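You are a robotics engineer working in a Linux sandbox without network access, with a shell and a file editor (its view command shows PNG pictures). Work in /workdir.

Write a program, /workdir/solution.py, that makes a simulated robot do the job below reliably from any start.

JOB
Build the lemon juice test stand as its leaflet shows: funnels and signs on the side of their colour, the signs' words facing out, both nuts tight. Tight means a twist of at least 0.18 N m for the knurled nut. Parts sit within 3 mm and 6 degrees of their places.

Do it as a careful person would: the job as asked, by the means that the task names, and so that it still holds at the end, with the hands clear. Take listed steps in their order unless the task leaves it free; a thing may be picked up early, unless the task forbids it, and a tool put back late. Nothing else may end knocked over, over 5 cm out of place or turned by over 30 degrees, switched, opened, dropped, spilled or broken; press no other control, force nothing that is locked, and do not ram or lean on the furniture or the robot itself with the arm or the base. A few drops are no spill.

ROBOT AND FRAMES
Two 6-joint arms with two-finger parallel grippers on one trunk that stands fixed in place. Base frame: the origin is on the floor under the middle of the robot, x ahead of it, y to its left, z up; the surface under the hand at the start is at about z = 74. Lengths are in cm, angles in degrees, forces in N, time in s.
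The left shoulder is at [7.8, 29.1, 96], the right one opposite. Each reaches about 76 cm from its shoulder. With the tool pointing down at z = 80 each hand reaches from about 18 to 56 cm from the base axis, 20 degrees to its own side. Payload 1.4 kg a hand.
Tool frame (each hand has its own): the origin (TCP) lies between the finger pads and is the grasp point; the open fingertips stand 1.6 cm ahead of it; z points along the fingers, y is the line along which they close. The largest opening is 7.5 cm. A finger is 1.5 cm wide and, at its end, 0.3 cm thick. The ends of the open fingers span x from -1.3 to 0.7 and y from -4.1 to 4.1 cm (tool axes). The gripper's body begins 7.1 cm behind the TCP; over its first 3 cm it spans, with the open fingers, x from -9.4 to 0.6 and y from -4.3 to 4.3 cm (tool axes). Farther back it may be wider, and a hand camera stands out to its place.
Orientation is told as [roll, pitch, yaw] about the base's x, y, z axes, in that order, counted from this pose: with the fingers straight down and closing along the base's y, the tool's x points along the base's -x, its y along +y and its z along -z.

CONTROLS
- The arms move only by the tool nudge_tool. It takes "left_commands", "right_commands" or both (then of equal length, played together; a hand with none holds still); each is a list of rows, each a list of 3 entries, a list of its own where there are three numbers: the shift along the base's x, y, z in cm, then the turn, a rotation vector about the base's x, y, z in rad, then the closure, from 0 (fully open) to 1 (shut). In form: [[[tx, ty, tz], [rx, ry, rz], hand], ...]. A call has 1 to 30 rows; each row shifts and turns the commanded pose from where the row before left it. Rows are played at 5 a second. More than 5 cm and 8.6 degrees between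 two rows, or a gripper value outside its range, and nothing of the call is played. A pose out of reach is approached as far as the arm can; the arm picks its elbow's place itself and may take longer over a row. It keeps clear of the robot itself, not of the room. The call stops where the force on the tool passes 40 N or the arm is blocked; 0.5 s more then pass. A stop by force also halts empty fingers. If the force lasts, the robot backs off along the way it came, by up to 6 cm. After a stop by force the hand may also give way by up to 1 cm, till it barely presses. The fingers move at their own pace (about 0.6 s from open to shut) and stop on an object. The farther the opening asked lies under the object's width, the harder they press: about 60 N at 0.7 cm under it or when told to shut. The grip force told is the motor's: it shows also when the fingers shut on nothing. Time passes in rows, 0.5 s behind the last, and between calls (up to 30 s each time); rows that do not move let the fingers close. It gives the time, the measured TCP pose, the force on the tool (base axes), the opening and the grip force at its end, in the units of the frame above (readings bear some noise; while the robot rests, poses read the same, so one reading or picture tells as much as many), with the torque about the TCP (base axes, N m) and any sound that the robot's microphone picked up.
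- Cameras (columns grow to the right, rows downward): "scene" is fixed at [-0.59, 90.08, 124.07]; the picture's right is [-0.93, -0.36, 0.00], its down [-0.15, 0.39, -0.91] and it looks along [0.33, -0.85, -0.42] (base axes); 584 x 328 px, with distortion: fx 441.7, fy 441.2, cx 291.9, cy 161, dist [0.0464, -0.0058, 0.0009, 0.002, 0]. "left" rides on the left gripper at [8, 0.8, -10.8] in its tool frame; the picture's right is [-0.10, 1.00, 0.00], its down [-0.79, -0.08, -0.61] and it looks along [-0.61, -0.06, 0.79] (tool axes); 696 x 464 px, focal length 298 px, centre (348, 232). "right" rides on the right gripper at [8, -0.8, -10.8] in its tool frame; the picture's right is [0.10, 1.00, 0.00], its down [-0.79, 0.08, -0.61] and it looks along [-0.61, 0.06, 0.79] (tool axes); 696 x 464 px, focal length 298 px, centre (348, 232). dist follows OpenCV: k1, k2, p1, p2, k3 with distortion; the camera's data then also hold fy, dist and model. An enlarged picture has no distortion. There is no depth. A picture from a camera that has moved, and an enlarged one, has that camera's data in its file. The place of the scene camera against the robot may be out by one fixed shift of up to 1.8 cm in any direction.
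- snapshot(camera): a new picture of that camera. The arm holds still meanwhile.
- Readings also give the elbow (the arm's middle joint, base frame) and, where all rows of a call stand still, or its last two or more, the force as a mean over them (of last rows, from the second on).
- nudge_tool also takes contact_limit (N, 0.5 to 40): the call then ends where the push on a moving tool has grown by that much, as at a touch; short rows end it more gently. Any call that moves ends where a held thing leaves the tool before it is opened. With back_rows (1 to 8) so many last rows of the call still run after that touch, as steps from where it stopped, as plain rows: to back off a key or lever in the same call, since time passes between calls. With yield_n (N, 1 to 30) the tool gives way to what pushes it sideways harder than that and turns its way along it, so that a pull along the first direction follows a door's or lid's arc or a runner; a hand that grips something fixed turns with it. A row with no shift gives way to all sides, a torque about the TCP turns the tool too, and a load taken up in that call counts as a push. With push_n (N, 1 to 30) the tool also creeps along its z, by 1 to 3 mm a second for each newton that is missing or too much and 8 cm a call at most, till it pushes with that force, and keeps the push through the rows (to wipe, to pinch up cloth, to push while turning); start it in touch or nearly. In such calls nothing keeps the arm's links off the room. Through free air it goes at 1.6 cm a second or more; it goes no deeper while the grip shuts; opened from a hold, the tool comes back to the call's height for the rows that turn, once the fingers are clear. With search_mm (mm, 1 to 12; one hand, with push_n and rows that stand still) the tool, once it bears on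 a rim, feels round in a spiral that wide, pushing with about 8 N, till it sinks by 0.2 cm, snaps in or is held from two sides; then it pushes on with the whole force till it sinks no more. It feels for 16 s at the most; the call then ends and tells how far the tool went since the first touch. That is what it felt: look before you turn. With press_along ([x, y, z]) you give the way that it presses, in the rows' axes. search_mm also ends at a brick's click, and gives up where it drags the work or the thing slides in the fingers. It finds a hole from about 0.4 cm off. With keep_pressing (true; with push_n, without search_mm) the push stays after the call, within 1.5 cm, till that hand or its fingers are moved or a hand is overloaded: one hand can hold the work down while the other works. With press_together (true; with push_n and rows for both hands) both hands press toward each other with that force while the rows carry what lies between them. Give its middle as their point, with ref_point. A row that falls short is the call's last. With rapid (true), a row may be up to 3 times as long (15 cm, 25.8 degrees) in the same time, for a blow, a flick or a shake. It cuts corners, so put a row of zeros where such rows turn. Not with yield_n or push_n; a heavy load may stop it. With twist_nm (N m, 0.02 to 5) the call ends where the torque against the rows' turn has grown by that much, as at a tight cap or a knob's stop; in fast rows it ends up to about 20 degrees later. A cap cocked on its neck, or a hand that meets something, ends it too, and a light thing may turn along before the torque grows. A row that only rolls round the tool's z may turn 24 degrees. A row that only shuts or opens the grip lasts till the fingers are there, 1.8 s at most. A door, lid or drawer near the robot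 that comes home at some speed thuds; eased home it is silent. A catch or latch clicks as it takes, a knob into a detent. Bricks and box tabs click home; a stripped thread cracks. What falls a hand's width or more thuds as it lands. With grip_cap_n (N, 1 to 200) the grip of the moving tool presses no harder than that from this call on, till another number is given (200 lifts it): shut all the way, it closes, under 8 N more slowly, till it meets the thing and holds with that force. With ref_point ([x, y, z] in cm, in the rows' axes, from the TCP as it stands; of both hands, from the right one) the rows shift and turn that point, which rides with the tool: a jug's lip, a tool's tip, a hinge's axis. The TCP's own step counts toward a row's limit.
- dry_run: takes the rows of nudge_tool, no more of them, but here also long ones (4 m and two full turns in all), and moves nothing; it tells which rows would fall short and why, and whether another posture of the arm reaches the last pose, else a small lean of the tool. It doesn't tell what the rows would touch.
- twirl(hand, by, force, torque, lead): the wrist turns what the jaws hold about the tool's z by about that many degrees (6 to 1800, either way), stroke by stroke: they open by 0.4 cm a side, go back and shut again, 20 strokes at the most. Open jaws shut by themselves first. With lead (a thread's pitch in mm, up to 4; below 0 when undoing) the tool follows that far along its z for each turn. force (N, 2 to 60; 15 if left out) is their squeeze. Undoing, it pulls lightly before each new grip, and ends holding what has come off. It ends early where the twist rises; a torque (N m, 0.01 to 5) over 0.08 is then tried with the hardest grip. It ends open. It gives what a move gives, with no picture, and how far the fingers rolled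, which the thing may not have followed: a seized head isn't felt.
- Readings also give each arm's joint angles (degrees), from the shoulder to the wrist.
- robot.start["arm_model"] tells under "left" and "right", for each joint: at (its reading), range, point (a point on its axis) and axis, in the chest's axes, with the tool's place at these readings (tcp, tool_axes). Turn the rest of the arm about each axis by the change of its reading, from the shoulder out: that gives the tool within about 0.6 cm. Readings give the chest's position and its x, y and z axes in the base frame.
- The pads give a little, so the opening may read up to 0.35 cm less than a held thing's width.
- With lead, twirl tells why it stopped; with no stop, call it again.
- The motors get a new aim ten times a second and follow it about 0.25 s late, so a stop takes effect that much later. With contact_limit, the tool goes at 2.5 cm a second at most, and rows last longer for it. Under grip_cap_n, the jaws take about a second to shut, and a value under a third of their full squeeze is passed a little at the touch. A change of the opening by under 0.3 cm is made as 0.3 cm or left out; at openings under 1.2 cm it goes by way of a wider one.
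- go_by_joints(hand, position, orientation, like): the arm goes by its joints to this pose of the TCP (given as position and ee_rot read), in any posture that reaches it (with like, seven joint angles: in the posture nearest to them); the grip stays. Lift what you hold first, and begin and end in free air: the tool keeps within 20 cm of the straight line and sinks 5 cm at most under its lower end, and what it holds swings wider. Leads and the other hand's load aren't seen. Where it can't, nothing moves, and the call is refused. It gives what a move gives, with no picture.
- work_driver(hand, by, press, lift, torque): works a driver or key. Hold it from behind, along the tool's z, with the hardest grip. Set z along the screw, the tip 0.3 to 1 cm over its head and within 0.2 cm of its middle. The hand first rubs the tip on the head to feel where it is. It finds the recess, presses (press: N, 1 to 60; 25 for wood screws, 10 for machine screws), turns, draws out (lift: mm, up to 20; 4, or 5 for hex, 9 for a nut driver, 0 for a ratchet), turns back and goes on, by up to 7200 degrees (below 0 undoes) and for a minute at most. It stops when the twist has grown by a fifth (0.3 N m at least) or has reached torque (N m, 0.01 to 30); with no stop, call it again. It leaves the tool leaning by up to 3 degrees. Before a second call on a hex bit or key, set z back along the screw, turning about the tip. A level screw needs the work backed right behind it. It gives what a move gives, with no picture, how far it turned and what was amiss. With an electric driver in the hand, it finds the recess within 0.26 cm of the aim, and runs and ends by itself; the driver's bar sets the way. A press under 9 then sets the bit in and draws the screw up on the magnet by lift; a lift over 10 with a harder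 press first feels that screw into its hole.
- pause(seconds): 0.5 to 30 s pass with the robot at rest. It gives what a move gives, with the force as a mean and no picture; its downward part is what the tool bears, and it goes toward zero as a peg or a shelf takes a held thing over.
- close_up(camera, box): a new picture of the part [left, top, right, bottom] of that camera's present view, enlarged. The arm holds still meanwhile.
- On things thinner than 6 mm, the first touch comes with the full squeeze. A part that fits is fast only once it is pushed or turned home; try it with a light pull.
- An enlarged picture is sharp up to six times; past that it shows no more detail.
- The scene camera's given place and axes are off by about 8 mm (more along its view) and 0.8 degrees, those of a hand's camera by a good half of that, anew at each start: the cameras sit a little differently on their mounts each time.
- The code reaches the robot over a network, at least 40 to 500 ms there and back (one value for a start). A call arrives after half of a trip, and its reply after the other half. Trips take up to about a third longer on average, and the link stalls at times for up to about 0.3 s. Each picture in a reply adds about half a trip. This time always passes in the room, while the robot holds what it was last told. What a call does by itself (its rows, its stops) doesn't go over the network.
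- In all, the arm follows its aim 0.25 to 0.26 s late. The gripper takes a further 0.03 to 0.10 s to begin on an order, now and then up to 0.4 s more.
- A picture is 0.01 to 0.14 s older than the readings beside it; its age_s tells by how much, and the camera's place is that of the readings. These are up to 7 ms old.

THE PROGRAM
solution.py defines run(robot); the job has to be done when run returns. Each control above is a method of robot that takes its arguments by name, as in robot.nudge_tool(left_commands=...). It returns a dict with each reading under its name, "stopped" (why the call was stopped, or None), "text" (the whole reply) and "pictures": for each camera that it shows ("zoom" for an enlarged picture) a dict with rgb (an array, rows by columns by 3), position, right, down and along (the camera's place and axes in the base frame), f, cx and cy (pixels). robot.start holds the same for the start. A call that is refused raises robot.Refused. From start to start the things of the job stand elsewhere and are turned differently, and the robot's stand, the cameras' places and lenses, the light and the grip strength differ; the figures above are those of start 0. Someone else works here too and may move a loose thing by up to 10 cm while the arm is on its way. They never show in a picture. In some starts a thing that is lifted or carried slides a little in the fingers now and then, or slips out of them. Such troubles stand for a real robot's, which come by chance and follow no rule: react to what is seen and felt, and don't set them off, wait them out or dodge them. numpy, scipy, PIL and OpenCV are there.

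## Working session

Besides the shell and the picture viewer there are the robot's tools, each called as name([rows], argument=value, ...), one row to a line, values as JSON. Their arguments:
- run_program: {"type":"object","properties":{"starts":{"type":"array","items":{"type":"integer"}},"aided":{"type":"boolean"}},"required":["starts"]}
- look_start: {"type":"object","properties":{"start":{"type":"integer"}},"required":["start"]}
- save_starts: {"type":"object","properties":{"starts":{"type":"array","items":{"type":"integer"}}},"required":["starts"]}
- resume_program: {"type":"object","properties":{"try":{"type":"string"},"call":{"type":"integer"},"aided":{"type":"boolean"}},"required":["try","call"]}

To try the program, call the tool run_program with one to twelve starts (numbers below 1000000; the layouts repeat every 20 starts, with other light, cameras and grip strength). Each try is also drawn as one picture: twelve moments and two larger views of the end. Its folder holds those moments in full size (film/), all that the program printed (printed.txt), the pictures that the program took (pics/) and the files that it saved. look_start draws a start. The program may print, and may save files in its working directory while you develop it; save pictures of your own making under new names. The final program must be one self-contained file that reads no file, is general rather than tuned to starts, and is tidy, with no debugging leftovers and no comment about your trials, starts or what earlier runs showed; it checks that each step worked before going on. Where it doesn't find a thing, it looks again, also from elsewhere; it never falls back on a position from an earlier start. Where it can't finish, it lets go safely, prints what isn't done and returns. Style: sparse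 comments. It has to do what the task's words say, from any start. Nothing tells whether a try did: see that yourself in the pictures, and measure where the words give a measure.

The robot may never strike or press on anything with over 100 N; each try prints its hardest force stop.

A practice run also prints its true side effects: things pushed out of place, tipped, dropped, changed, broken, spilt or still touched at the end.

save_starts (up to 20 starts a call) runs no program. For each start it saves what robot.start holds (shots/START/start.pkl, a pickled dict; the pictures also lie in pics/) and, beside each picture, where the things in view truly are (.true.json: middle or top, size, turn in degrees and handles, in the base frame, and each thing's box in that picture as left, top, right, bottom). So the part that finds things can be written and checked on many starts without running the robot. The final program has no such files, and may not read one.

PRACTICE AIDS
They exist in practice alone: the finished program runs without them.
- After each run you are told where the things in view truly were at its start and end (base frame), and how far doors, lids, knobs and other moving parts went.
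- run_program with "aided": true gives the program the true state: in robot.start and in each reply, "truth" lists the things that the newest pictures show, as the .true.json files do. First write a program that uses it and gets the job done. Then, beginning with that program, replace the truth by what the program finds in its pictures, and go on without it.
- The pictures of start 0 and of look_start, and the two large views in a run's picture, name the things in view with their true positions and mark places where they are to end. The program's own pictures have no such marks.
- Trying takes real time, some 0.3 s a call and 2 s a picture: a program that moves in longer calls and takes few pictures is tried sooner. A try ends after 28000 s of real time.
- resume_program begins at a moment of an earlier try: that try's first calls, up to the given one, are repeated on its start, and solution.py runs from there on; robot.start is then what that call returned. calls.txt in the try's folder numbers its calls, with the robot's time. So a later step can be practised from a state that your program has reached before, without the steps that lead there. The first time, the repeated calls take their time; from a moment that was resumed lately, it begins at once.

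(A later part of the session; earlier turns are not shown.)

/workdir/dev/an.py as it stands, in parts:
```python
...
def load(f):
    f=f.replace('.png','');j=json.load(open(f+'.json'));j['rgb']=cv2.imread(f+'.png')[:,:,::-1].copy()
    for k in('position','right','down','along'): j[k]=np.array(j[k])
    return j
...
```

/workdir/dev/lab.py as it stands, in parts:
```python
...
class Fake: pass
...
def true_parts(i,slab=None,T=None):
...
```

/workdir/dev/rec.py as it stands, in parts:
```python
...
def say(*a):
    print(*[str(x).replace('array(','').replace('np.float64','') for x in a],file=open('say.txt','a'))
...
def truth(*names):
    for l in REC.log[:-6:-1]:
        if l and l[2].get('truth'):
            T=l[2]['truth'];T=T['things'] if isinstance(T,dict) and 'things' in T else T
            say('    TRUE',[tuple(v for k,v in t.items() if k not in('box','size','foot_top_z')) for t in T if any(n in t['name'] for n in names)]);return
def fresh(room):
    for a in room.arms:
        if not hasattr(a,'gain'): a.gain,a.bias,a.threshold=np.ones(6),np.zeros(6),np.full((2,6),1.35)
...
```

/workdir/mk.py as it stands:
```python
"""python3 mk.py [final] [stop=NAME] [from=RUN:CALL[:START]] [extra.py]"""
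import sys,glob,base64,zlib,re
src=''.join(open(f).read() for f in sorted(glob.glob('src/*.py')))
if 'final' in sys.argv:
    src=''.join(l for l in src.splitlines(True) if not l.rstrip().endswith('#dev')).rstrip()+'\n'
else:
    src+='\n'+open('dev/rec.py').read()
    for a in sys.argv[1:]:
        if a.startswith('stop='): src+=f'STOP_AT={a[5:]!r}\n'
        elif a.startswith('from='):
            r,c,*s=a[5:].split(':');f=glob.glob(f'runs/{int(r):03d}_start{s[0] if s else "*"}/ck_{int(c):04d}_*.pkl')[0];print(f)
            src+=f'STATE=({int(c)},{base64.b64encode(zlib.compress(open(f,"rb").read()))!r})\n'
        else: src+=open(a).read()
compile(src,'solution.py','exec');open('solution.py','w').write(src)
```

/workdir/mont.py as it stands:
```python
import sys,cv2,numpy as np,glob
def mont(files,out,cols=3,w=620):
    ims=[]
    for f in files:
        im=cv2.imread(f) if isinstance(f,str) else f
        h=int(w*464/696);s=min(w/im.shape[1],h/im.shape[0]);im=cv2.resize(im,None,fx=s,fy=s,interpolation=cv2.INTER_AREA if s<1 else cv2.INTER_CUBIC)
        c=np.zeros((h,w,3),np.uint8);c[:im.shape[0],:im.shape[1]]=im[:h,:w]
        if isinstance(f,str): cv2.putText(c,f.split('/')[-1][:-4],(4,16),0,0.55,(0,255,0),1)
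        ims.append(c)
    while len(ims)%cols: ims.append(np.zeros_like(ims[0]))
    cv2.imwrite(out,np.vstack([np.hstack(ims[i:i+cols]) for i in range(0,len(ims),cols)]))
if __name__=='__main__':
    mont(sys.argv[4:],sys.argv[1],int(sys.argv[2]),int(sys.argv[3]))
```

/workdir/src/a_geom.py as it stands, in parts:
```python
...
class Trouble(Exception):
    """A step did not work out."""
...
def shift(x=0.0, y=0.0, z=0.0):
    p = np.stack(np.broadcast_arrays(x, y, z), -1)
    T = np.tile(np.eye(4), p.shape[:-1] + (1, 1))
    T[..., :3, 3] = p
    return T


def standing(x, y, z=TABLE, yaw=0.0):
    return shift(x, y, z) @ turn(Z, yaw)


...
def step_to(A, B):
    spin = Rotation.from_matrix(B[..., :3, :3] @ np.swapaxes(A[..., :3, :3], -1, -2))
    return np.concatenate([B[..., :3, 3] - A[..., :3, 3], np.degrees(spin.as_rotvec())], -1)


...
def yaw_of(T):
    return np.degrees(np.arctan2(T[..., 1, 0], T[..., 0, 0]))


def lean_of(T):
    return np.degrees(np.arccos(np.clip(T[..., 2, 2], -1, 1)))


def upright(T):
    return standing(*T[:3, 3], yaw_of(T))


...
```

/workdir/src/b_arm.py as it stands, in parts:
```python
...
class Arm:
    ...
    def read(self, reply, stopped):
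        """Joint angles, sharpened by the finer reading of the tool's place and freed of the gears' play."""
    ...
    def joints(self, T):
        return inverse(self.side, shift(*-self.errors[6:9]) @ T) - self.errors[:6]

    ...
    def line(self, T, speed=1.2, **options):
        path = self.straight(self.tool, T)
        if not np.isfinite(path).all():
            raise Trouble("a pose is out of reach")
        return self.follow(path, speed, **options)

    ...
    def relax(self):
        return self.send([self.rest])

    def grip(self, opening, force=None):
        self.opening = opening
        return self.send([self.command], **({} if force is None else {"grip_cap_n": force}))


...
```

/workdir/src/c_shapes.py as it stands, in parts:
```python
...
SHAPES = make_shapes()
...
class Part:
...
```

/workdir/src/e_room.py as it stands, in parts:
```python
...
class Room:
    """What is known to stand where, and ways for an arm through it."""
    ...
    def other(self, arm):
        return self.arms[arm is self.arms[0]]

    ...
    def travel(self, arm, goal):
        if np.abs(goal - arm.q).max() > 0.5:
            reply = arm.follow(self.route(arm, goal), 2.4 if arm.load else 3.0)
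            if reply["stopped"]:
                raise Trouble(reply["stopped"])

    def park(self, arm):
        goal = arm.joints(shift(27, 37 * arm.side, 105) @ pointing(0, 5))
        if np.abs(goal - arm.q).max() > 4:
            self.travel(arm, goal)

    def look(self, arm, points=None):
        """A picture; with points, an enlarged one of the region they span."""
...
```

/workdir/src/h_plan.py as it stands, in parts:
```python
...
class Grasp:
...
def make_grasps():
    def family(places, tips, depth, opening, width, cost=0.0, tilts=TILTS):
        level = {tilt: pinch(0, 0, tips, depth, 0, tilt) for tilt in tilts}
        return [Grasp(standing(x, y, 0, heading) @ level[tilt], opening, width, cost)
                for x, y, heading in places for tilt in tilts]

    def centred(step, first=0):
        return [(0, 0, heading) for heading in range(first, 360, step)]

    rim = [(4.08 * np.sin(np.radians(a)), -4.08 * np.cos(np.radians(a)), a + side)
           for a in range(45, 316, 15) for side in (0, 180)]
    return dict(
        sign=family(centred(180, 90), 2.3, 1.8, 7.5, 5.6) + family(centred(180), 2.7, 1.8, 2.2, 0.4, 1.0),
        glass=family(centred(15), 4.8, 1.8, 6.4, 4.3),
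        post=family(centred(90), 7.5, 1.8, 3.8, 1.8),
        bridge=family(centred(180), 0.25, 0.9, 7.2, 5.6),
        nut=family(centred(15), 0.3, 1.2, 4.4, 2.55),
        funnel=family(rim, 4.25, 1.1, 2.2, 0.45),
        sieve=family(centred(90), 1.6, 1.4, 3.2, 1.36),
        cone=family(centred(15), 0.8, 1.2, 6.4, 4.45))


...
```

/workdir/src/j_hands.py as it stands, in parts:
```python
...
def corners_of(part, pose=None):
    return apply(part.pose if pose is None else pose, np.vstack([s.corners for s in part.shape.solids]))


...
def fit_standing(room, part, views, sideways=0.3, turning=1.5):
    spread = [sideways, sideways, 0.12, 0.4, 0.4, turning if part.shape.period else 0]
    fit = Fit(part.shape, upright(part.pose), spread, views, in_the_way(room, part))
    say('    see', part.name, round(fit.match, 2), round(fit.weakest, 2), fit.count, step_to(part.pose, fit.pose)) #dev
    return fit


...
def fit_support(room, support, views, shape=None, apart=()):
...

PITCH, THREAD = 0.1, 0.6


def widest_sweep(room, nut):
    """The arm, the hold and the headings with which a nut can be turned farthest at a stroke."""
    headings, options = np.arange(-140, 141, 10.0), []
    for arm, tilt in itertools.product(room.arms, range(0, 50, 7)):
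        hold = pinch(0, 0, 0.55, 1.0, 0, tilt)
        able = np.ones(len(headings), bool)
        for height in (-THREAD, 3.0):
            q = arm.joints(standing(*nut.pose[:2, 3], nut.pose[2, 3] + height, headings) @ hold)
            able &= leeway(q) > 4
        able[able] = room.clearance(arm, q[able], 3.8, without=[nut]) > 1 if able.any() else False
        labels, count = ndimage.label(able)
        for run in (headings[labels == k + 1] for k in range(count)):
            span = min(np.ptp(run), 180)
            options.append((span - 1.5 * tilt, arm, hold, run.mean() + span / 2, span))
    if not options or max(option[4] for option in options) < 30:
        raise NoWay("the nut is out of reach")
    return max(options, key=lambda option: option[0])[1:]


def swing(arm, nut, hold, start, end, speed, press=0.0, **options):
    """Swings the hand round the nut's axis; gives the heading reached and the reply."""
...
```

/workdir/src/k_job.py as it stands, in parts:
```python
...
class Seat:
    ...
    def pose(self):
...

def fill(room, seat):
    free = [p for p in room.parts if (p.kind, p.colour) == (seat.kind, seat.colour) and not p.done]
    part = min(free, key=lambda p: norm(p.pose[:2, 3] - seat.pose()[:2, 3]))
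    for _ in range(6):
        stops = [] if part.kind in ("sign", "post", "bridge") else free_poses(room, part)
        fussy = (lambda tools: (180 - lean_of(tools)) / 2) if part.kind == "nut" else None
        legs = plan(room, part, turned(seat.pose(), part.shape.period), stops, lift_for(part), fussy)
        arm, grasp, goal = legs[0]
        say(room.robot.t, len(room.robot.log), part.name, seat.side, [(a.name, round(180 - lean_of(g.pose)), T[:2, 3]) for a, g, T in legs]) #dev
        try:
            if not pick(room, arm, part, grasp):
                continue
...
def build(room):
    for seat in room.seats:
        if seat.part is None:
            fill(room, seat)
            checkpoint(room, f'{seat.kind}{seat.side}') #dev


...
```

View /workdir/v/a.png

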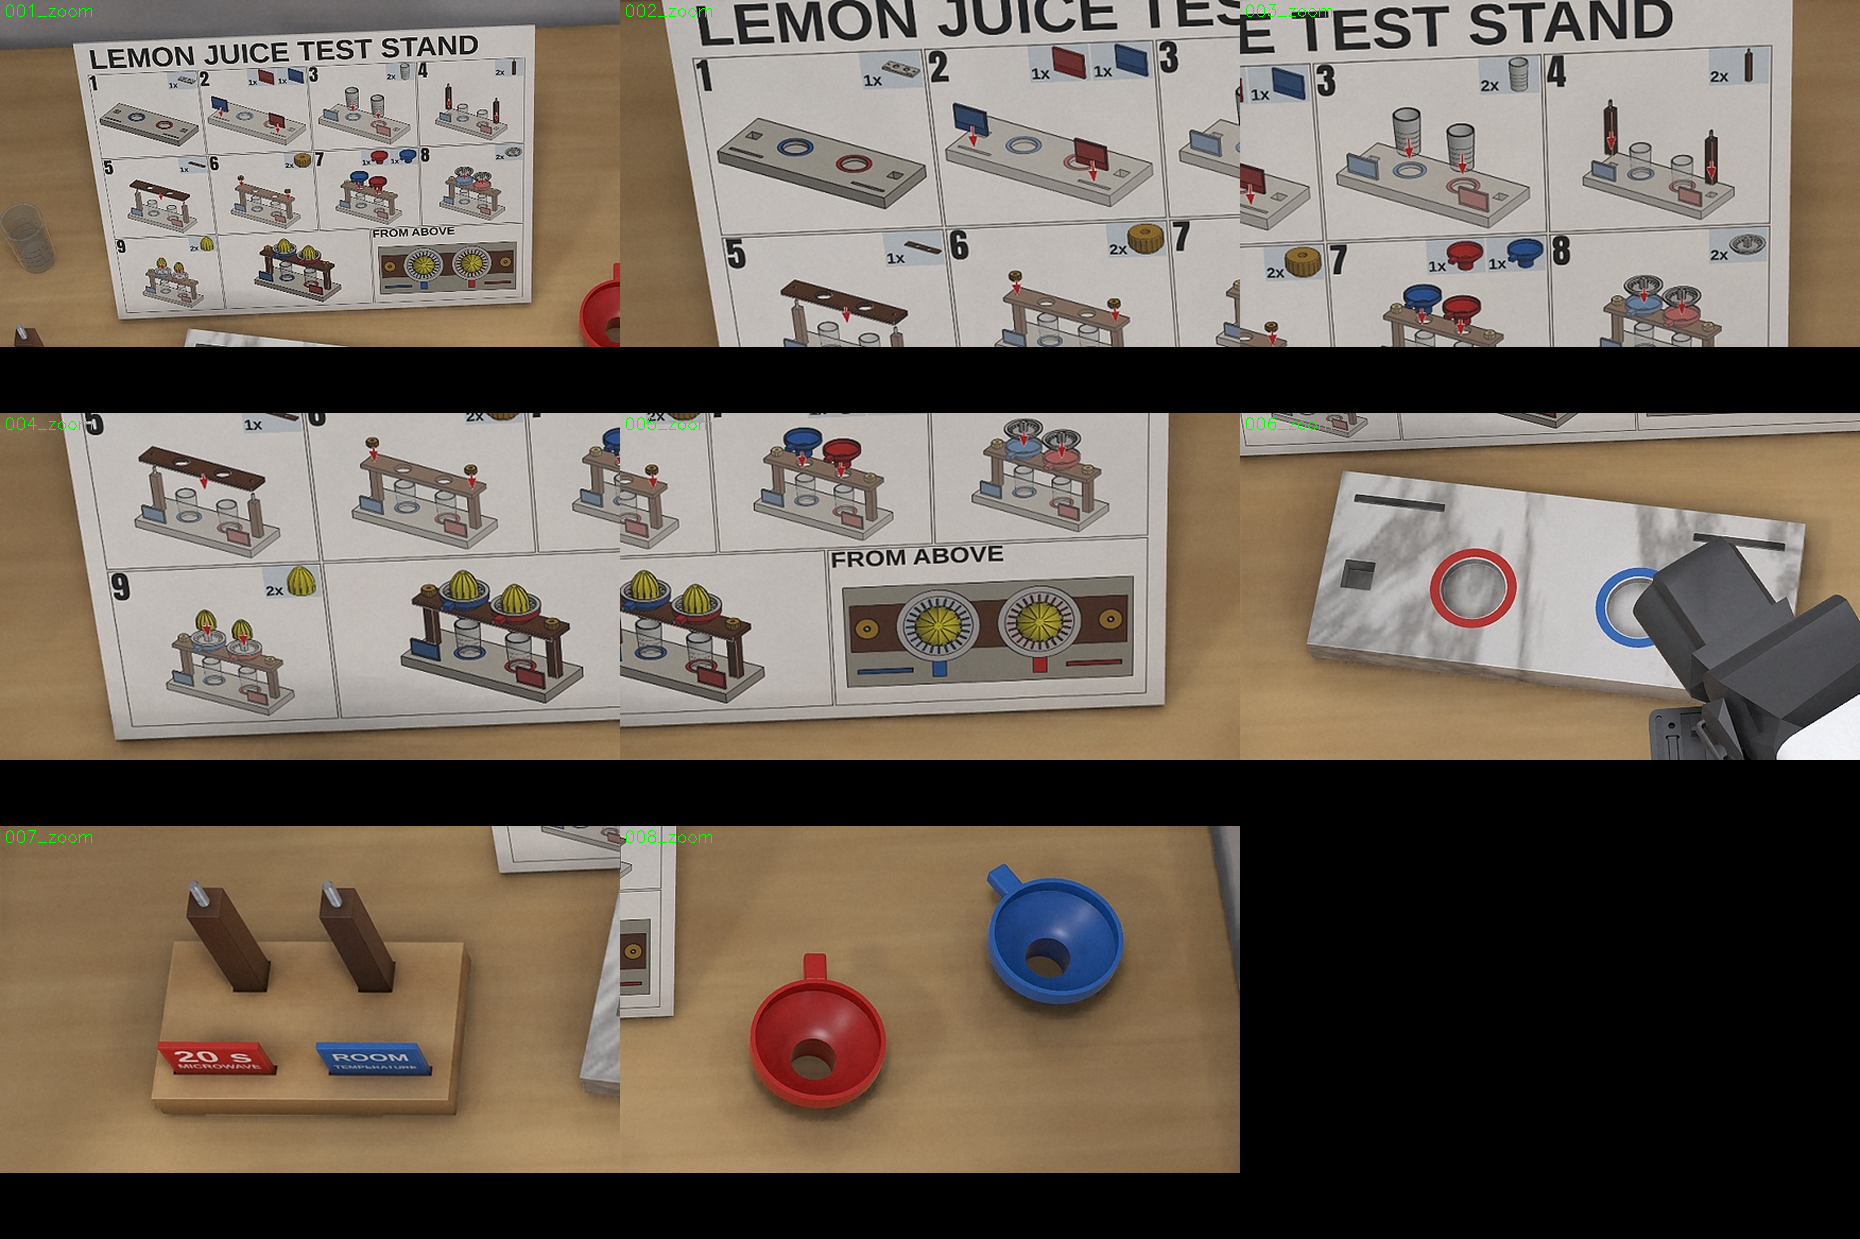

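```bash
cd /workdir && python3 mont.py v/a.png 3 620 runs/004_start0/pics/0{09,13,16,20,23,27,30}_zoom.png; for r in 006 007 008 009 010 011 012 013 014 015; do echo $r $(ls runs/${r}_start0/pics | grep zoom.png | wc -l); done; grep -l "cone" dev/*.py
```

```text
006 0
007 0
008 0
009 11
010 12
011 4
012 2
013 2
014 0
015 0
dev/e5.py
dev/lab.py
```

View /workdir/v/a.png

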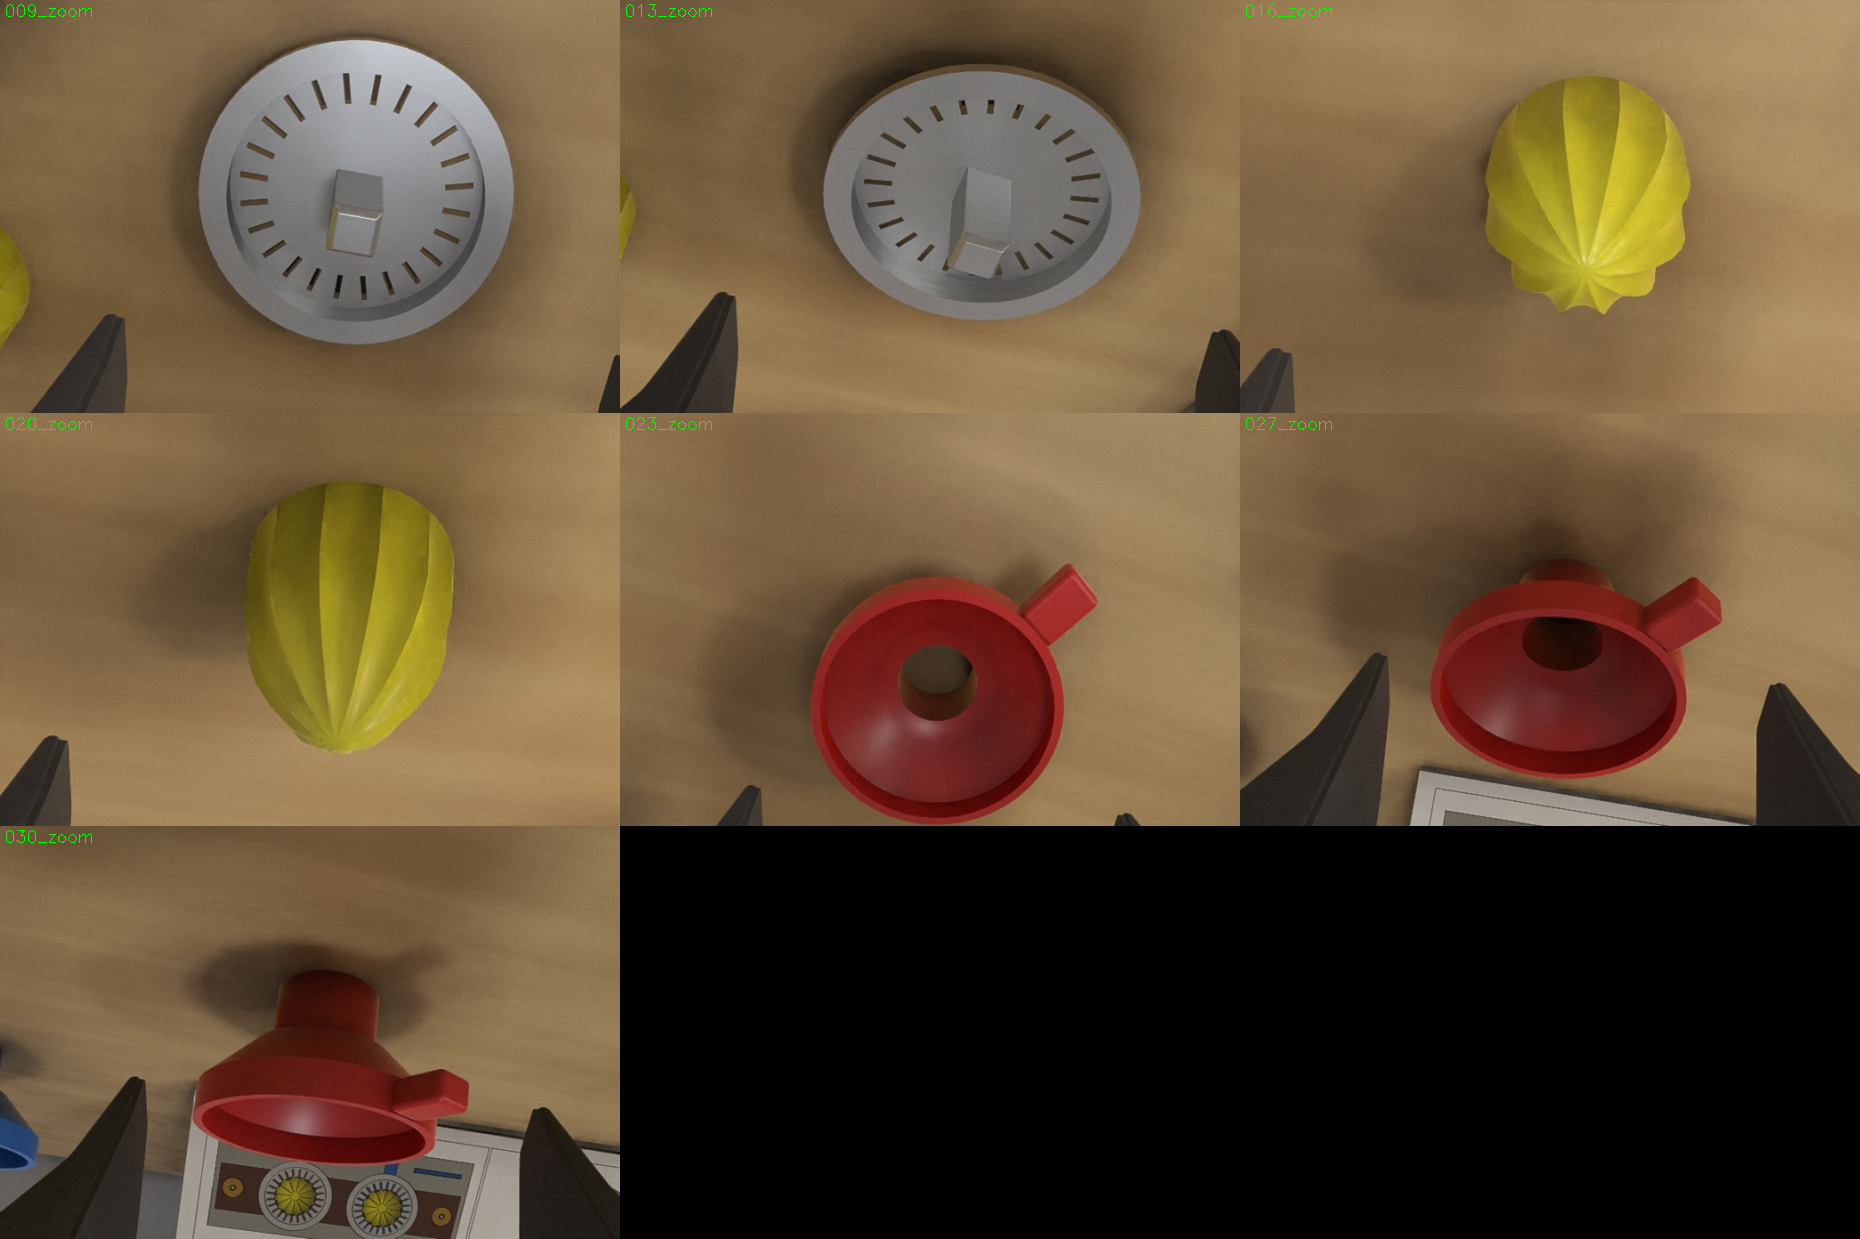

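```bash
cd /workdir && cat dev/e5.py; ls runs/009_start0/pics runs/010_start0/pics | grep png | tr '\n' ' '; python3 mont.py v/a.png 4 460 runs/009_start0/pics/*_zoom.png
```

```text
def run(robot):
    np.set_printoptions(precision=2,suppress=True,linewidth=200)
    b=Bot(robot)
    def show(h,X,size):
        o='left' if h=='right' else 'right';b.snap(o);b.zoom_at(o,X,size)
    try:
        L,Rr='left','right'
        say(robot.dry_run(left_commands=[[[50,0,0],[0,0,0],0]]))
        goto(b,L,[28,30,98],toolR())
        goto(b,Rr,[30,-22,96],toolR(80,45))
        # sign
        R=toolR(11,35);P=np.array([46.1,36.3,78.6])
        goto(b,L,P-5*R[:,2]+[0,0,2],R);b.snap(L);goto(b,L,P,R);b.snap(L);grip(b,L,0,grip_cap_n=25);b.snap(L)
        goto(b,L,P+[0,0,5],R,fix=0);b.snap(L);b.zoom_at(L,P+[0,0,4],7)
        S=np.array([32,2,100.]);goto(b,L,[30,20,96],toolR(-20,20));goto(b,L,S,toolR(-45,35));show(L,S-[0,0,1],7);show(L,S+[0,0,5],20)
        goto(b,L,S,toolR(0,35));show(L,S-[0,0,1],7);show(L,S+[0,0,5],20)
        goto(b,L,S,toolR(-90,60));show(L,S-[0,0,1],7);show(L,S+[0,0,5],20)
        goto(b,L,[30,20,96],toolR(-20,20));goto(b,L,P+[0,0,4],R);goto(b,L,P+[0,0,.1],R,step=1);grip(b,L,7.5);goto(b,L,P-5*R[:,2]+[0,0,4],R,fix=0)
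        # post
        R=toolR(11,40);P=np.array([52,36.6,84.])
        goto(b,L,P-5*R[:,2],R,g=.5);b.snap(L);goto(b,L,P,R);b.snap(L);grip(b,L,0,grip_cap_n=40);b.snap(L)
        goto(b,L,P+[0,0,8],R,fix=0);b.snap(L)
        S=np.array([34,2,108.]);goto(b,L,[32,20,104],toolR(-20,30));goto(b,L,S,toolR(-45,40));show(L,S-[0,0,9],5);show(L,S+[0,0,-2],20)
        goto(b,L,[32,20,104],toolR(-20,30));goto(b,L,P+[0,0,6],R);goto(b,L,P+[0,0,.1],R,step=1);grip(b,L,4);goto(b,L,P-6*R[:,2]+[0,0,4],R,fix=0)
        goto(b,L,[30,22,96],toolR(-80,45),g=0)
        # cone
        R=toolR(0,30);P=np.array([40.6,-33.1,76.])
        goto(b,Rr,P-7*R[:,2]+[0,0,2],R);b.snap(Rr);goto(b,Rr,P,R);b.snap(Rr);grip(b,Rr,0,grip_cap_n=30);b.snap(Rr)
        goto(b,Rr,P+[0,0,12],R,fix=0);b.snap(Rr)
        S=np.array([32,0,101.]);goto(b,Rr,[32,-20,100],toolR(30,50));goto(b,Rr,S,toolR(80,85));show(Rr,S,8)
        goto(b,Rr,S+[0,0,3],toolR(80,105));show(Rr,S+[0,0,2],8)
        goto(b,Rr,[32,-20,100],toolR(30,50));goto(b,Rr,P+[0,0,6],R);goto(b,Rr,P,R,step=1);grip(b,Rr,7.5);goto(b,Rr,P+[0,0,16],R)
    finally: b.save()
000_left.png 000_right.png 000_scene.png 013_left.png 017_left.png 019_left.png 022_left.png 023_zoom.png 032_right.png 033_zoom.png 034_right.png 035_zoom.png 039_right.png 040_zoom.png 041_right.png 042_zoom.png 045_right.png 046_zoom.png 047_right.png 048_zoom.png 063_left.png 065_left.png 067_left.png 070_left.png 077_right.png 078_zoom.png 079_right.png 080_zoom.png 103_right.png 108_right.png 110_right.png 112_right.png 121_left.png 122_zoom.png 126_left.png 127_zoom.png 000_left.png 000_right.png 000_scene.png 014_zoom.png 015_zoom.png 020_zoom.png 021_zoom.png 024_zoom.png 025_zoom.png 032_zoom.png 042_left.png 043_zoom.png 046_left.png 047_zoom.png 049_left.png 050_zoom.png 052_left.png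 053_zoom.png 056_left.png 057_zoom.png 062_left.png 067_left.png 079_left.png 089_left.png 
```

View /workdir/v/a.png

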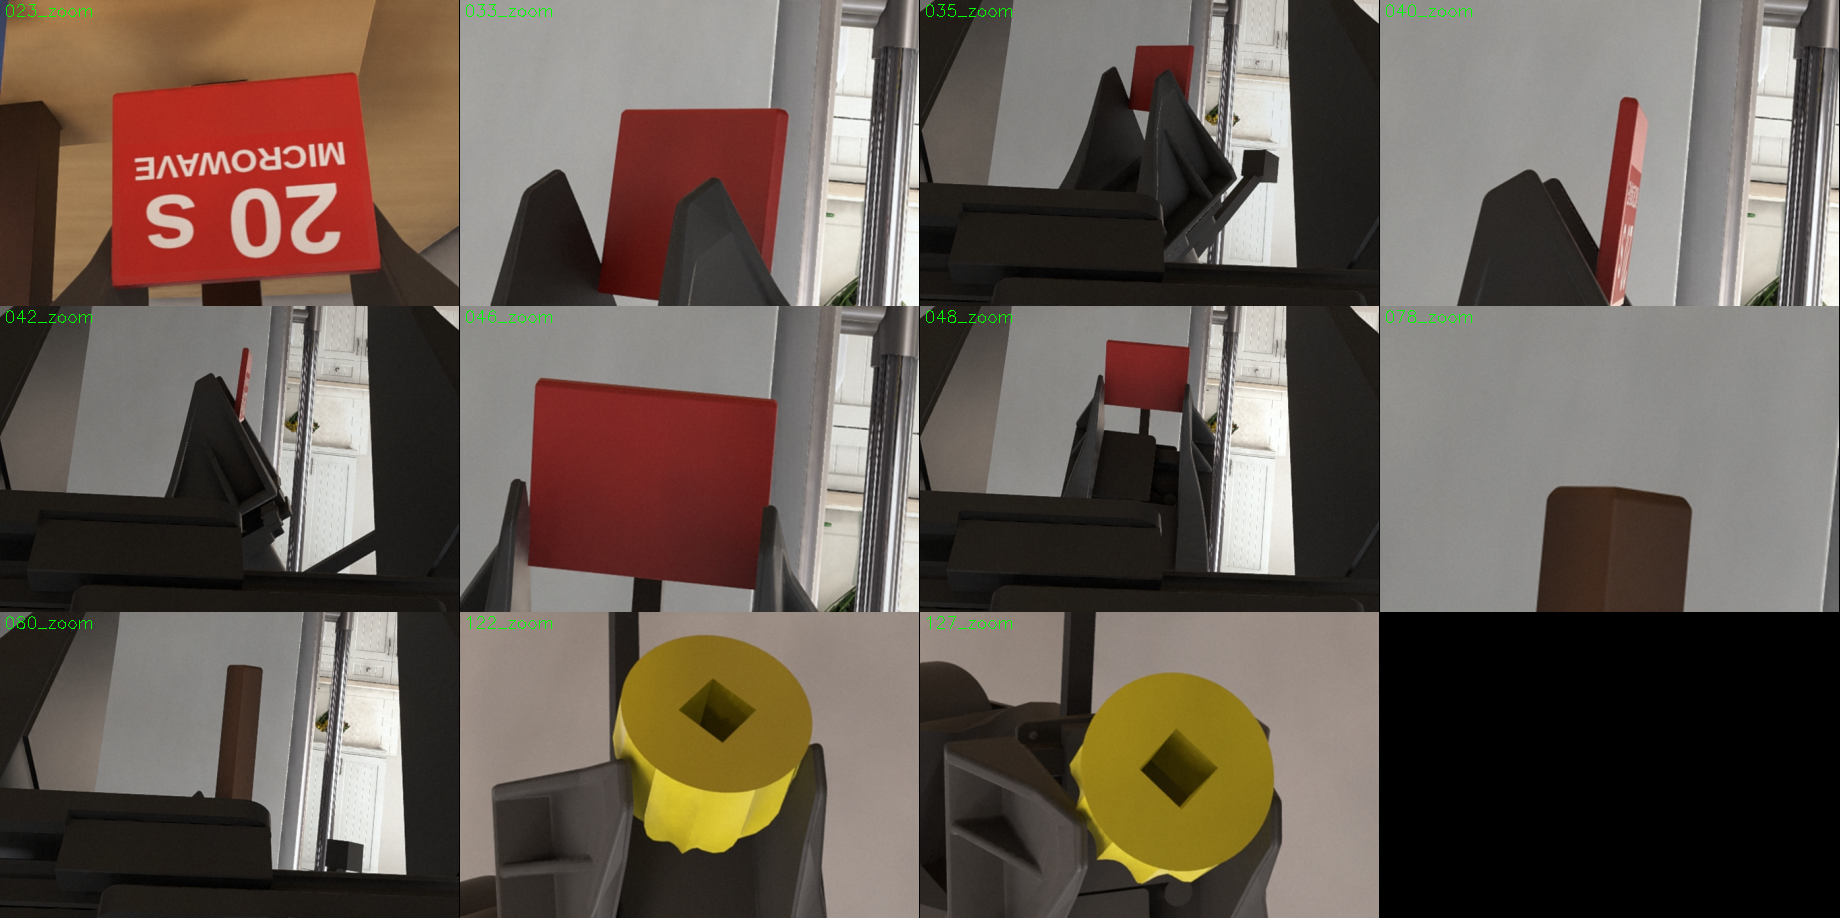

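```bash
cd /workdir && cat > /tmp/n2.py <<'E'
exec(open('/workdir/dev/lab.py').read())
for i in range(20):
    r=Fake();r.start=pickle.load(open(f'shots/{i}/start.pkl','rb'));room=Room(r);room.fixtures=[];P=true_parts(i)
    slab=[p for p in P if p.kind=='slab'][0];room.parts=[slab,Part('bridge',slab.pose@shift(0,1,12.4))]+[Part('post',slab.pose@shift(s*12.5,1,.6)) for s in(1,-1)]
    out=[]
    for s in(1,-1):
        nut=Part('nut',slab.pose@shift(s*12.5,1,14.2))
        try:
            a,h,st,sp=widest_sweep(room,nut);out.append((nut.pose[:2,3].round().tolist(),a.name,round(180-lean_of(h)),float(st),float(sp)))
        except Trouble as e: out.append((nut.pose[:2,3].round().tolist(),str(e)))
    print(i,out)
E
python3 /tmp/n2.py; python3 /tmp/t4.py 13 11 2>&1 | cut -c1-200
```

```text
0 [([43.0, -8.0], 'right', 7, 120.0, 180.0), ([47.0, 16.0], 'left', 7, 70.0, 180.0)]
1 [([46.0, -17.0], 'right', 7, 110.0, 180.0), ([45.0, 8.0], 'left', 7, 60.0, 180.0)]
2 [([48.0, -4.0], 'right', 28, 100.0, 140.0), ([50.0, 21.0], 'left', 7, 80.0, 180.0)]
3 [([62.0, -15.0], 'right', 49, 70.0, 110.0), ([56.0, 9.0], 'left', 42, 40.0, 120.0)]
4 [([52.0, -12.0], 'right', 21, 90.0, 130.0), ([51.0, 13.0], 'left', 21, 50.0, 140.0)]
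5 [([62.0, -13.0], 'right', 49, 70.0, 100.0), ([57.0, 11.0], 'left', 42, 40.0, 120.0)]
6 [([47.0, -17.0], 'right', 7, 110.0, 180.0), ([49.0, 8.0], 'left', 21, 40.0, 130.0)]
7 [([59.0, -9.0], 'right', 42, 70.0, 100.0), ([53.0, 15.0], 'left', 21, 50.0, 130.0)]
8 [([49.0, 20.0], 'left', 7, 80.0, 180.0), ([53.0, -4.0], 'right', 35, 80.0, 110.0)]
9 [([58.0, -4.0], 'right', 42, 70.0, 90.0), ([54.0, 21.0], 'left', 21, 60.0, 140.0)]
10 [([55.0, 0.0], 'left', 42, 10.0, 90.0), ([58.0, 25.0], 'left', 35, 60.0, 130.0)]
11 [([59.0, 11.0], 'left', 49, 40.0, 120.0), ([55.0, -13.0], 'right', 28, 80.0, 120.0)]
12 [([56.0, -16.0], 'right', 35, 80.0, 130.0), ([52.0, 8.0], 'left', 28, 40.0, 130.0)]
13 [([62.0, 16.0], 'left', 49, 40.0, 110.0), ([64.0, -9.0], 'right', 49, 60.0, 80.0)]
14 [([42.0, -15.0], 'right', 0, 115.0, 180.0), ([43.0, 10.0], 'left', 7, 60.0, 180.0)]
15 [([60.0, -14.0], 'right', 42, 70.0, 110.0), ([60.0, 11.0], 'left', 42, 30.0, 100.0)]
16 [([51.0, -1.0], 'right', 42, 100.0, 130.0), ([50.0, 24.0], 'left', 7, 80.0, 180.0)]
17 [([52.0, -14.0], 'right', 21, 90.0, 140.0), ([54.0, 11.0], 'left', 28, 40.0, 120.0)]
18 [([49.0, -11.0], 'right', 14, 90.0, 140.0), ([50.0, 14.0], 'left', 14, 60.0, 160.0)]
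19 [([57.0, -5.0], 'right', 42, 80.0, 100.0), ([55.0, 20.0], 'left', 28, 60.0, 140.0)]
13 red sign no grasp gets it there
13 blue sign no grasp gets it there
13 glass 0.2 [('l', 35, [62.0, 8.0], 17)]
13 glass 0.2 [('l', 49, [63.0, -2.0], 18)]
13 post 0.0 [('l', 35, [62.0, 16.0], 22)]
13 post no grasp gets it there
13 bridge no grasp gets it there
13 nut 0.6 [('l', 35, [62.0, 16.0], 19)]
13 nut 1.3 [('l', 7, [44.0, 12.0], 33), ('r', 42, [64.0, -9.0], 18)]
13 red funnel 0.1 [('r', 56, [62.0, 8.0], 13)]
13 blue funnel 0.1 [('r', 49, [63.0, -2.0], 20)]
13 sieve 0.2 [('r', 14, [47.0, -0.0], 22), ('l', 42, [62.0, 8.0], 12)]
13 sieve 0.1 [('r', 49, [63.0, -2.0], 13)]
13 cone 0.1 [('l', 42, [62.0, 8.0], 17)]
13 cone 0.2 [('r', 49, [63.0, -2.0], 17)]
11 red sign no grasp gets it there
11 blue sign no grasp gets it there
11 glass 0.3 [('l', 28, [58.0, 4.0], 15)]
11 glass no grasp gets it there
11 post 0.0 [('l', 28, [59.0, 11.0], 19)]
11 post 0.0 [('l', 49, [55.0, -13.0], 9)]
11 bridge no grasp gets it there
11 nut 0.7 [('l', 28, [59.0, 11.0], 12)]
11 nut 0.7 [('l', 7, [38.0, -0.0], 29), ('r', 15, [55.0, -13.0], 6)]
11 red funnel 0.1 [('r', 42, [58.0, 4.0], 15)]
11 blue funnel 0.1 [('r', 49, [56.0, -6.0], 23)]
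11 sieve 0.2 [('r', 7, [41.0, -6.0], 33), ('l', 42, [58.0, 4.0], 22)]
11 sieve 0.1 [('r', 35, [56.0, -6.0], 15)]
11 cone 0.2 [('l', 35, [58.0, 4.0], 14)]
11 cone 0.2 [('r', 35, [56.0, -6.0], 21)]
```

```bash
cd /workdir && (python3 /tmp/t4.py 0 1 2 3 4 5 6 7 8 9 > /tmp/p1.txt 2>&1 & python3 /tmp/t4.py 10 11 12 13 14 15 16 17 18 19 > /tmp/p2.txt 2>&1; wait); cat /tmp/p1.txt /tmp/p2.txt | grep "no grasp"; cat /tmp/p1.txt /tmp/p2.txt | grep -E "red sign|bridge|post" | grep -v "no grasp" | awk '{$3="";print}' | cut -c1-90 | paste - - - | head -40
python3 - <<'E'
exec(open('/workdir/dev/lab.py').read())
for i in range(20):
    P=true_parts(i);print(i,[(p.name[:8],p.pose[:2,3].round().astype(int).tolist(),int(yaw_of(p.pose))) for p in P if p.kind in('sign','slab','bridge')])
E
```

```text
3 red sign no grasp gets it there
3 post no grasp gets it there
3 bridge no grasp gets it there
5 red sign no grasp gets it there
5 post no grasp gets it there
5 bridge no grasp gets it there
7 red sign no grasp gets it there
7 post no grasp gets it there
8 red sign no grasp gets it there
8 blue sign no grasp gets it there
10 bridge no grasp gets it there
11 red sign no grasp gets it there
11 blue sign no grasp gets it there
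11 glass no grasp gets it there
11 bridge no grasp gets it there
12 post no grasp gets it there
13 red sign no grasp gets it there
13 blue sign no grasp gets it there
13 post no grasp gets it there
13 bridge no grasp gets it there
15 red sign no grasp gets it there
15 post no grasp gets it there
15 bridge no grasp gets it there
19 glass no grasp gets it there
0 red  0.0 [('l', 21, [38.0, -6.0], 31)]	0 post  [('l', 21, [43.0, -8.0], 17)]	0 post  [('l', 7, [47.0, 16.0], 28)]
0 bridge  [('l', 14, [45.0, 4.0], 19)]	1 red  0.0 [('l', 35, [41.0, -15.0], 13)]	1 post  [('l', 42, [46.0, -17.0], 12)]
1 post  [('l', 7, [45.0, 8.0], 27)]	1 bridge  [('r', 14, [45.0, -4.0], 21)]	2 red  0.0 [('l', 21, [43.0, -2.0], 30)]
2 post  [('l', 21, [48.0, -4.0], 14)]	2 post  [('l', 7, [50.0, 21.0], 25)]	2 bridge  [('l', 14, [49.0, 9.0], 17)]
3 post  [('l', 28, [56.0, 9.0], 20)]	4 red  0.0 [('l', 28, [47.0, -11.0], 8)]	4 post  [('l', 49, [52.0, -12.0], 12)]
4 post  [('l', 14, [51.0, 13.0], 24)]	4 bridge  [('l', 35, [51.0, 0.0], 16)]	5 post  [('l', 42, [57.0, 11.0], 32)]
6 red  0.0 [('l', 35, [42.0, -15.0], 15)]	6 post  [('l', 49, [47.0, -17.0], 11)]	6 post  [('l', 14, [49.0, 8.0], 22)]
6 bridge  [('r', 14, [48.0, -5.0], 15)]	7 post  [('l', 21, [53.0, 15.0], 27)]	7 bridge  [('l', 35, [56.0, 3.0], 12)]
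8 post  [('l', 28, [49.0, 20.0], 41)]	8 post  [('l', 35, [53.0, -4.0], 11)]	8 bridge  [('l', 21, [51.0, 8.0], 17)]
9 red  0.0 [('l', 28, [53.0, -3.0], 11)]	9 post  [('l', 49, [58.0, -4.0], 15)]	9 post  [('l', 14, [54.0, 21.0], 22)]
9 bridge  [('l', 35, [56.0, 8.0], 13)]	10 red  0.0 [('l', 21, [50.0, 2.0], 23)]	10 post  [('l', 28, [55.0, 0.0], 13)]
10 post  [('l', 21, [58.0, 25.0], 22)]	11 post  [('l', 28, [59.0, 11.0], 19)]	11 post  [('l', 49, [55.0, -13.0], 9)]
12 red  0.0 [('l', 49, [51.0, -15.0], 15)]	12 post  [('l', 14, [52.0, 8.0], 15)]	12 bridge  [('l', 42, [54.0, -4.0], 11)]
13 post  [('l', 35, [62.0, 16.0], 22)]	14 red  0.0 [('l', 21, [37.0, -13.0], 16)]	14 post  [('l', 35, [42.0, -15.0], 16)]
14 post  [('l', 7, [43.0, 10.0], 31)]	14 bridge  [('r', 14, [42.0, -2.0], 24)]	15 post  [('l', 35, [60.0, 11.0], 24)]
16 red  0.0 [('l', 21, [46.0, 1.0], 28)]	16 post  [('l', 28, [51.0, -1.0], 19)]	16 post  [('l', 7, [50.0, 24.0], 27)]
16 bridge  [('l', 14, [50.0, 12.0], 18)]	17 red  0.0 [('l', 28, [47.0, -12.0], 7)]	17 post  [('l', 49, [52.0, -14.0], 12)]
17 post  [('l', 14, [54.0, 11.0], 15)]	17 bridge  [('r', 35, [53.0, -2.0], 15)]	18 red  0.1 [('l', 21, [44.0, -9.0], 13)]
18 post  [('l', 42, [49.0, -11.0], 16)]	18 post  [('l', 7, [50.0, 14.0], 21)]	18 bridge  [('l', 28, [49.0, 2.0], 16)]
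19 red  0.0 [('l', 28, [52.0, -3.0], 14)]	19 post  [('l', 42, [57.0, -5.0], 10)]	19 post  [('l', 28, [55.0, 20.0], 33)]
19 bridge  [('l', 42, [56.0, 8.0], 15)]		
0 [('blue sig', [48, 28], -79), ('bridge', [31, 4], -90), ('slab', [44, 4], -101), ('red sign', [46, 36], -79)]
1 [('blue sig', [42, 19], -102), ('bridge', [28, -7], -89), ('slab', [44, -4], -87), ('red sign', [44, 28], -102)]
2 [('blue sig', [44, 31], -84), ('bridge', [33, 9], -101), ('slab', [48, 9], -94), ('red sign', [43, 40], -84)]
3 [('blue sig', [59, 23], -74), ('bridge', [39, -14], -91), ('slab', [58, -3], -76), ('red sign', [56, 32], -74)]
4 [('blue sig', [51, 29], -88), ('bridge', [35, 8], -79), ('slab', [50, 0], -88), ('red sign', [50, 38], -88)]
5 [('blue sig', [63, 24], -90), ('bridge', [42, 1], -96), ('slab', [58, -1], -77), ('red sign', [63, 33], -90)]
6 [('blue sig', [48, 18], -103), ('bridge', [33, -5], -99), ('slab', [47, -5], -95), ('red sign', [50, 26], -103)]
7 [('blue sig', [54, 25], -94), ('bridge', [36, 2], -91), ('slab', [55, 3], -75), ('red sign', [54, 33], -94)]
8 [('blue sig', [57, 35], -71), ('bridge', [34, -13], -86), ('slab', [52, 8], 99), ('red sign', [54, 43], -71)]
9 [('blue sig', [50, 30], -90), ('bridge', [39, 6], -97), ('slab', [55, 8], -81), ('red sign', [50, 38], -90)]
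10 [('blue sig', [47, 35], -93), ('bridge', [38, 13], 94), ('slab', [55, 13], -96), ('red sign', [48, 44], -93)]
11 [('blue sig', [56, 26], -93), ('bridge', [41, 0], -95), ('slab', [58, -1], 80), ('red sign', [56, 34], -93)]
12 [('blue sig', [50, 18], -79), ('bridge', [40, -6], -90), ('slab', [53, -4], -82), ('red sign', [48, 27], -79)]
13 [('blue sig', [60, 25], -93), ('bridge', [48, 8], -77), ('slab', [64, 3], 94), ('red sign', [60, 34], -93)]
14 [('blue sig', [45, 23], -99), ('bridge', [30, -4], -90), ('slab', [42, -2], -91), ('red sign', [46, 32], -99)]
15 [('blue sig', [58, 24], -98), ('bridge', [39, -3], -91), ('slab', [59, -2], -90), ('red sign', [59, 33], -98)]
16 [('blue sig', [45, 33], -91), ('bridge', [32, 11], -88), ('slab', [49, 12], -87), ('red sign', [45, 42], -91)]
17 [('blue sig', [47, 22], -94), ('bridge', [33, -1], 76), ('slab', [52, -2], -95), ('red sign', [48, 31], -94)]
18 [('blue sig', [46, 25], -93), ('bridge', [33, 4], -97), ('slab', [48, 2], -91), ('red sign', [47, 34], -93)]
19 [('blue sig', [53, 34], -111), ('bridge', [43, 8], -91), ('slab', [55, 8], -85), ('red sign', [56, 42], -111)]
```

```bash
cd /workdir && cat >> src/j_hands.py <<'E'



def screw_on(room, seat):
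    """Runs a nut down its stud stroke by stroke, then tightens it."""
    nut = seat.part
    arm, hold, start, span = widest_sweep(room, nut)

    def gap():
        views = [room.look(arm), room.look(arm, corners_of(nut))]
        fit_support(room, seat.support, views)
        fit = fit_standing(room, nut, views[1:])
        if not fit.good:
            raise Trouble("the nut is not on its stud")
        nut.pose = upright(fit.pose)
        truth('nut') #dev
        return step_to(seat.pose(), nut.pose)[Z] + THREAD

    def stroke(angle, speed, grip, twist, press=0.0):
        arm.grip(0, grip)
        heading, reply = swing(arm, nut, hold, start, start - angle, speed, press, twist_nm=twist)
        say('   stroke', round(start - heading), arm.width, reply[arm.name + '_torque']) #dev
        arm.relax()
        arm.grip(NUT_OPENING)
        nut.pose = shift(z=(heading - start) * PITCH / 360) @ nut.pose
        swing(arm, nut, hold, heading, start, 5)
        return "torque" in (reply["stopped"] or "")

    room.park(room.other(arm))
    arm.opening = NUT_OPENING
    room.travel(arm, arm.joints(standing(*nut.pose[:3, 3] + [0, 0, 3], start) @ hold))
    gap()
    arm.line(standing(*nut.pose[:3, 3], start) @ hold)
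    for count in range(int(360 * 10 / span)):
        if count % 3 == 0:
            left = gap()
            say('   gap', left) #dev
        if stroke(span, 5, 15, 0.2, 1.5 * (left > THREAD - 0.15)) and gap() < 0.15:
            if any(stroke(60, 1, 45, TIGHTENING) for _ in range(3)):
                arm.line(shift(z=3) @ arm.tool)
                return
    raise Trouble("the nut does not get tight")
E
python3 - <<'E'
import re
p='/workdir/src/j_hands.py';s=open(p).read()
s=s.replace("PITCH, THREAD = 0.1, 0.6\n","PITCH, THREAD, NUT_OPENING, TIGHTENING = 0.1, 0.6, 3.8, 0.38\n").replace("q[able], 3.8,","q[able], NUT_OPENING,").replace("reply\n\n\n\ndef screw_on","reply\n\n\ndef screw_on")
open(p,'w').write(s)
p='/workdir/src/h_plan.py';s=open(p).read()
s=s.replace("funnel=family(rim, 4.25, 1.1, 2.2, 0.45),","funnel=family(rim, 4.55, 0.8, 2.2, 0.45, 1.0) + family([(0, -5.4, 90), (0, -5.4, 270)], 4.0, 1.4, 3.2, 1.3),")
open(p,'w').write(s)
p='/workdir/src/k_job.py';s=open(p).read()
s=s.replace("""            fill(room, seat)
""","""            fill(room, seat)
            if seat.kind == "nut":
                screw_on(room, seat)
""")
open(p,'w').write(s)
E
cat > dev/n2.py <<'E'
def resumed(room):
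    fresh(room)
    for p in room.parts: p.shape=SHAPES[p.kind]
    room.seats=[s for s in room.seats if s.kind not in('sign','glass','cone')]
    build(room)
E
python3 mk.py from=19:49 dev/n2.py
```

```text
runs/019_start0/ck_0049_survey.pkl
```

resume_program(try="019_start0", call=49, aided=true)

```text
start 0: the program ran to its end; ended at 765 s after 320 calls; force stops 0; side effects: none; picture: runs/028_start0/film.png
truly, at the start (base frame, cm): marble slab middle [44.0, 4.0, 75.1], turned -101.0 degrees; funnel bridge middle [30.9, 4.5, 74.6], turned -90.0 degrees; square post middle [52.0, 36.6, 81.4], turned -79.0 degrees; test glass middle [27.8, 44.2, 77.8], turned -43.0 degrees; blue sign middle [47.8, 27.7, 77.7], turned -79.0 degrees; blue funnel middle [66.7, -37.2, 76.7], turned -74.0 degrees; pip sieve middle [36.3, -21.1, 75.6], turned 177.0 degrees; reamer cone middle [21.5, 0.7, 76.7], turned 163.0 degrees; square post middle [53.3, 29.5, 81.4], turned -79.0 degrees; test glass middle [27.2, 35.1, 77.8], turned 159.0 degrees; red sign middle [46.1, 36.3, 77.7], turned -79.0 degrees; red funnel middle [53.4, -21.8, 76.7], turned -118.0 degrees; pip sieve middle [30.1, -34.3, 75.6], turned -23.0 degrees; reamer cone middle [40.6, -33.1, 76.7], turned -130.0 degrees; knurled nut middle [35.6, 23.3, 74.8], turned -103.0 degrees; knurled nut middle [23.8, 7.9, 74.8], turned 1.0 degrees
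truly, at the end (base frame, cm): marble slab middle [44.0, 4.0, 75.1], turned -101.0 degrees; funnel bridge middle [45.1, 3.8, 87.0], turned -101.0 degrees; square post middle [47.3, 16.0, 81.6], turned -101.0 degrees; test glass middle [27.8, 44.2, 77.8], turned -43.0 degrees; blue sign middle [47.8, 27.7, 77.7], turned -79.0 degrees; blue funnel middle [66.7, -37.2, 76.7], turned -74.0 degrees; pip sieve middle [36.3, -21.1, 75.6], turned 177.0 degrees; reamer cone middle [21.5, 0.7, 76.7], turned 163.0 degrees; square post middle [42.7, -8.5, 81.6], turned -103.0 degrees; test glass middle [27.2, 35.1, 77.8], turned 159.0 degrees; red sign middle [46.1, 36.4, 77.7], turned -79.0 degrees; red funnel middle [53.4, -21.8, 76.7], turned -118.0 degrees; pip sieve middle [30.1, -34.3, 75.6], turned -23.0 degrees; reamer cone middle [40.6, -33.1, 76.7], turned -130.0 degrees; knurled nut middle [35.6, 23.3, 74.8], turned -103.0 degrees; knurled nut middle [42.7, -8.5, 88.4], turned 5.0 degrees
 return self.send([self.rest])
           ~~~~~~~~~^^^^^^^^^^^^^
  File "solution.py", line 277, in send
    return send({self: commands}, **options)
  File "solution.py", line 403, in send
    reply = robot.nudge_tool(**rows, **options)
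  File "solution.py", line 1779, in f
    try: r=getattr(s._r,name)(**kw)
           ~~~~~~~~~~~~~~~~~~^^^^^^
           ~~~~~~~~~~~~^^
Refused: row 1 steps farther than a row can; nothing moved
```

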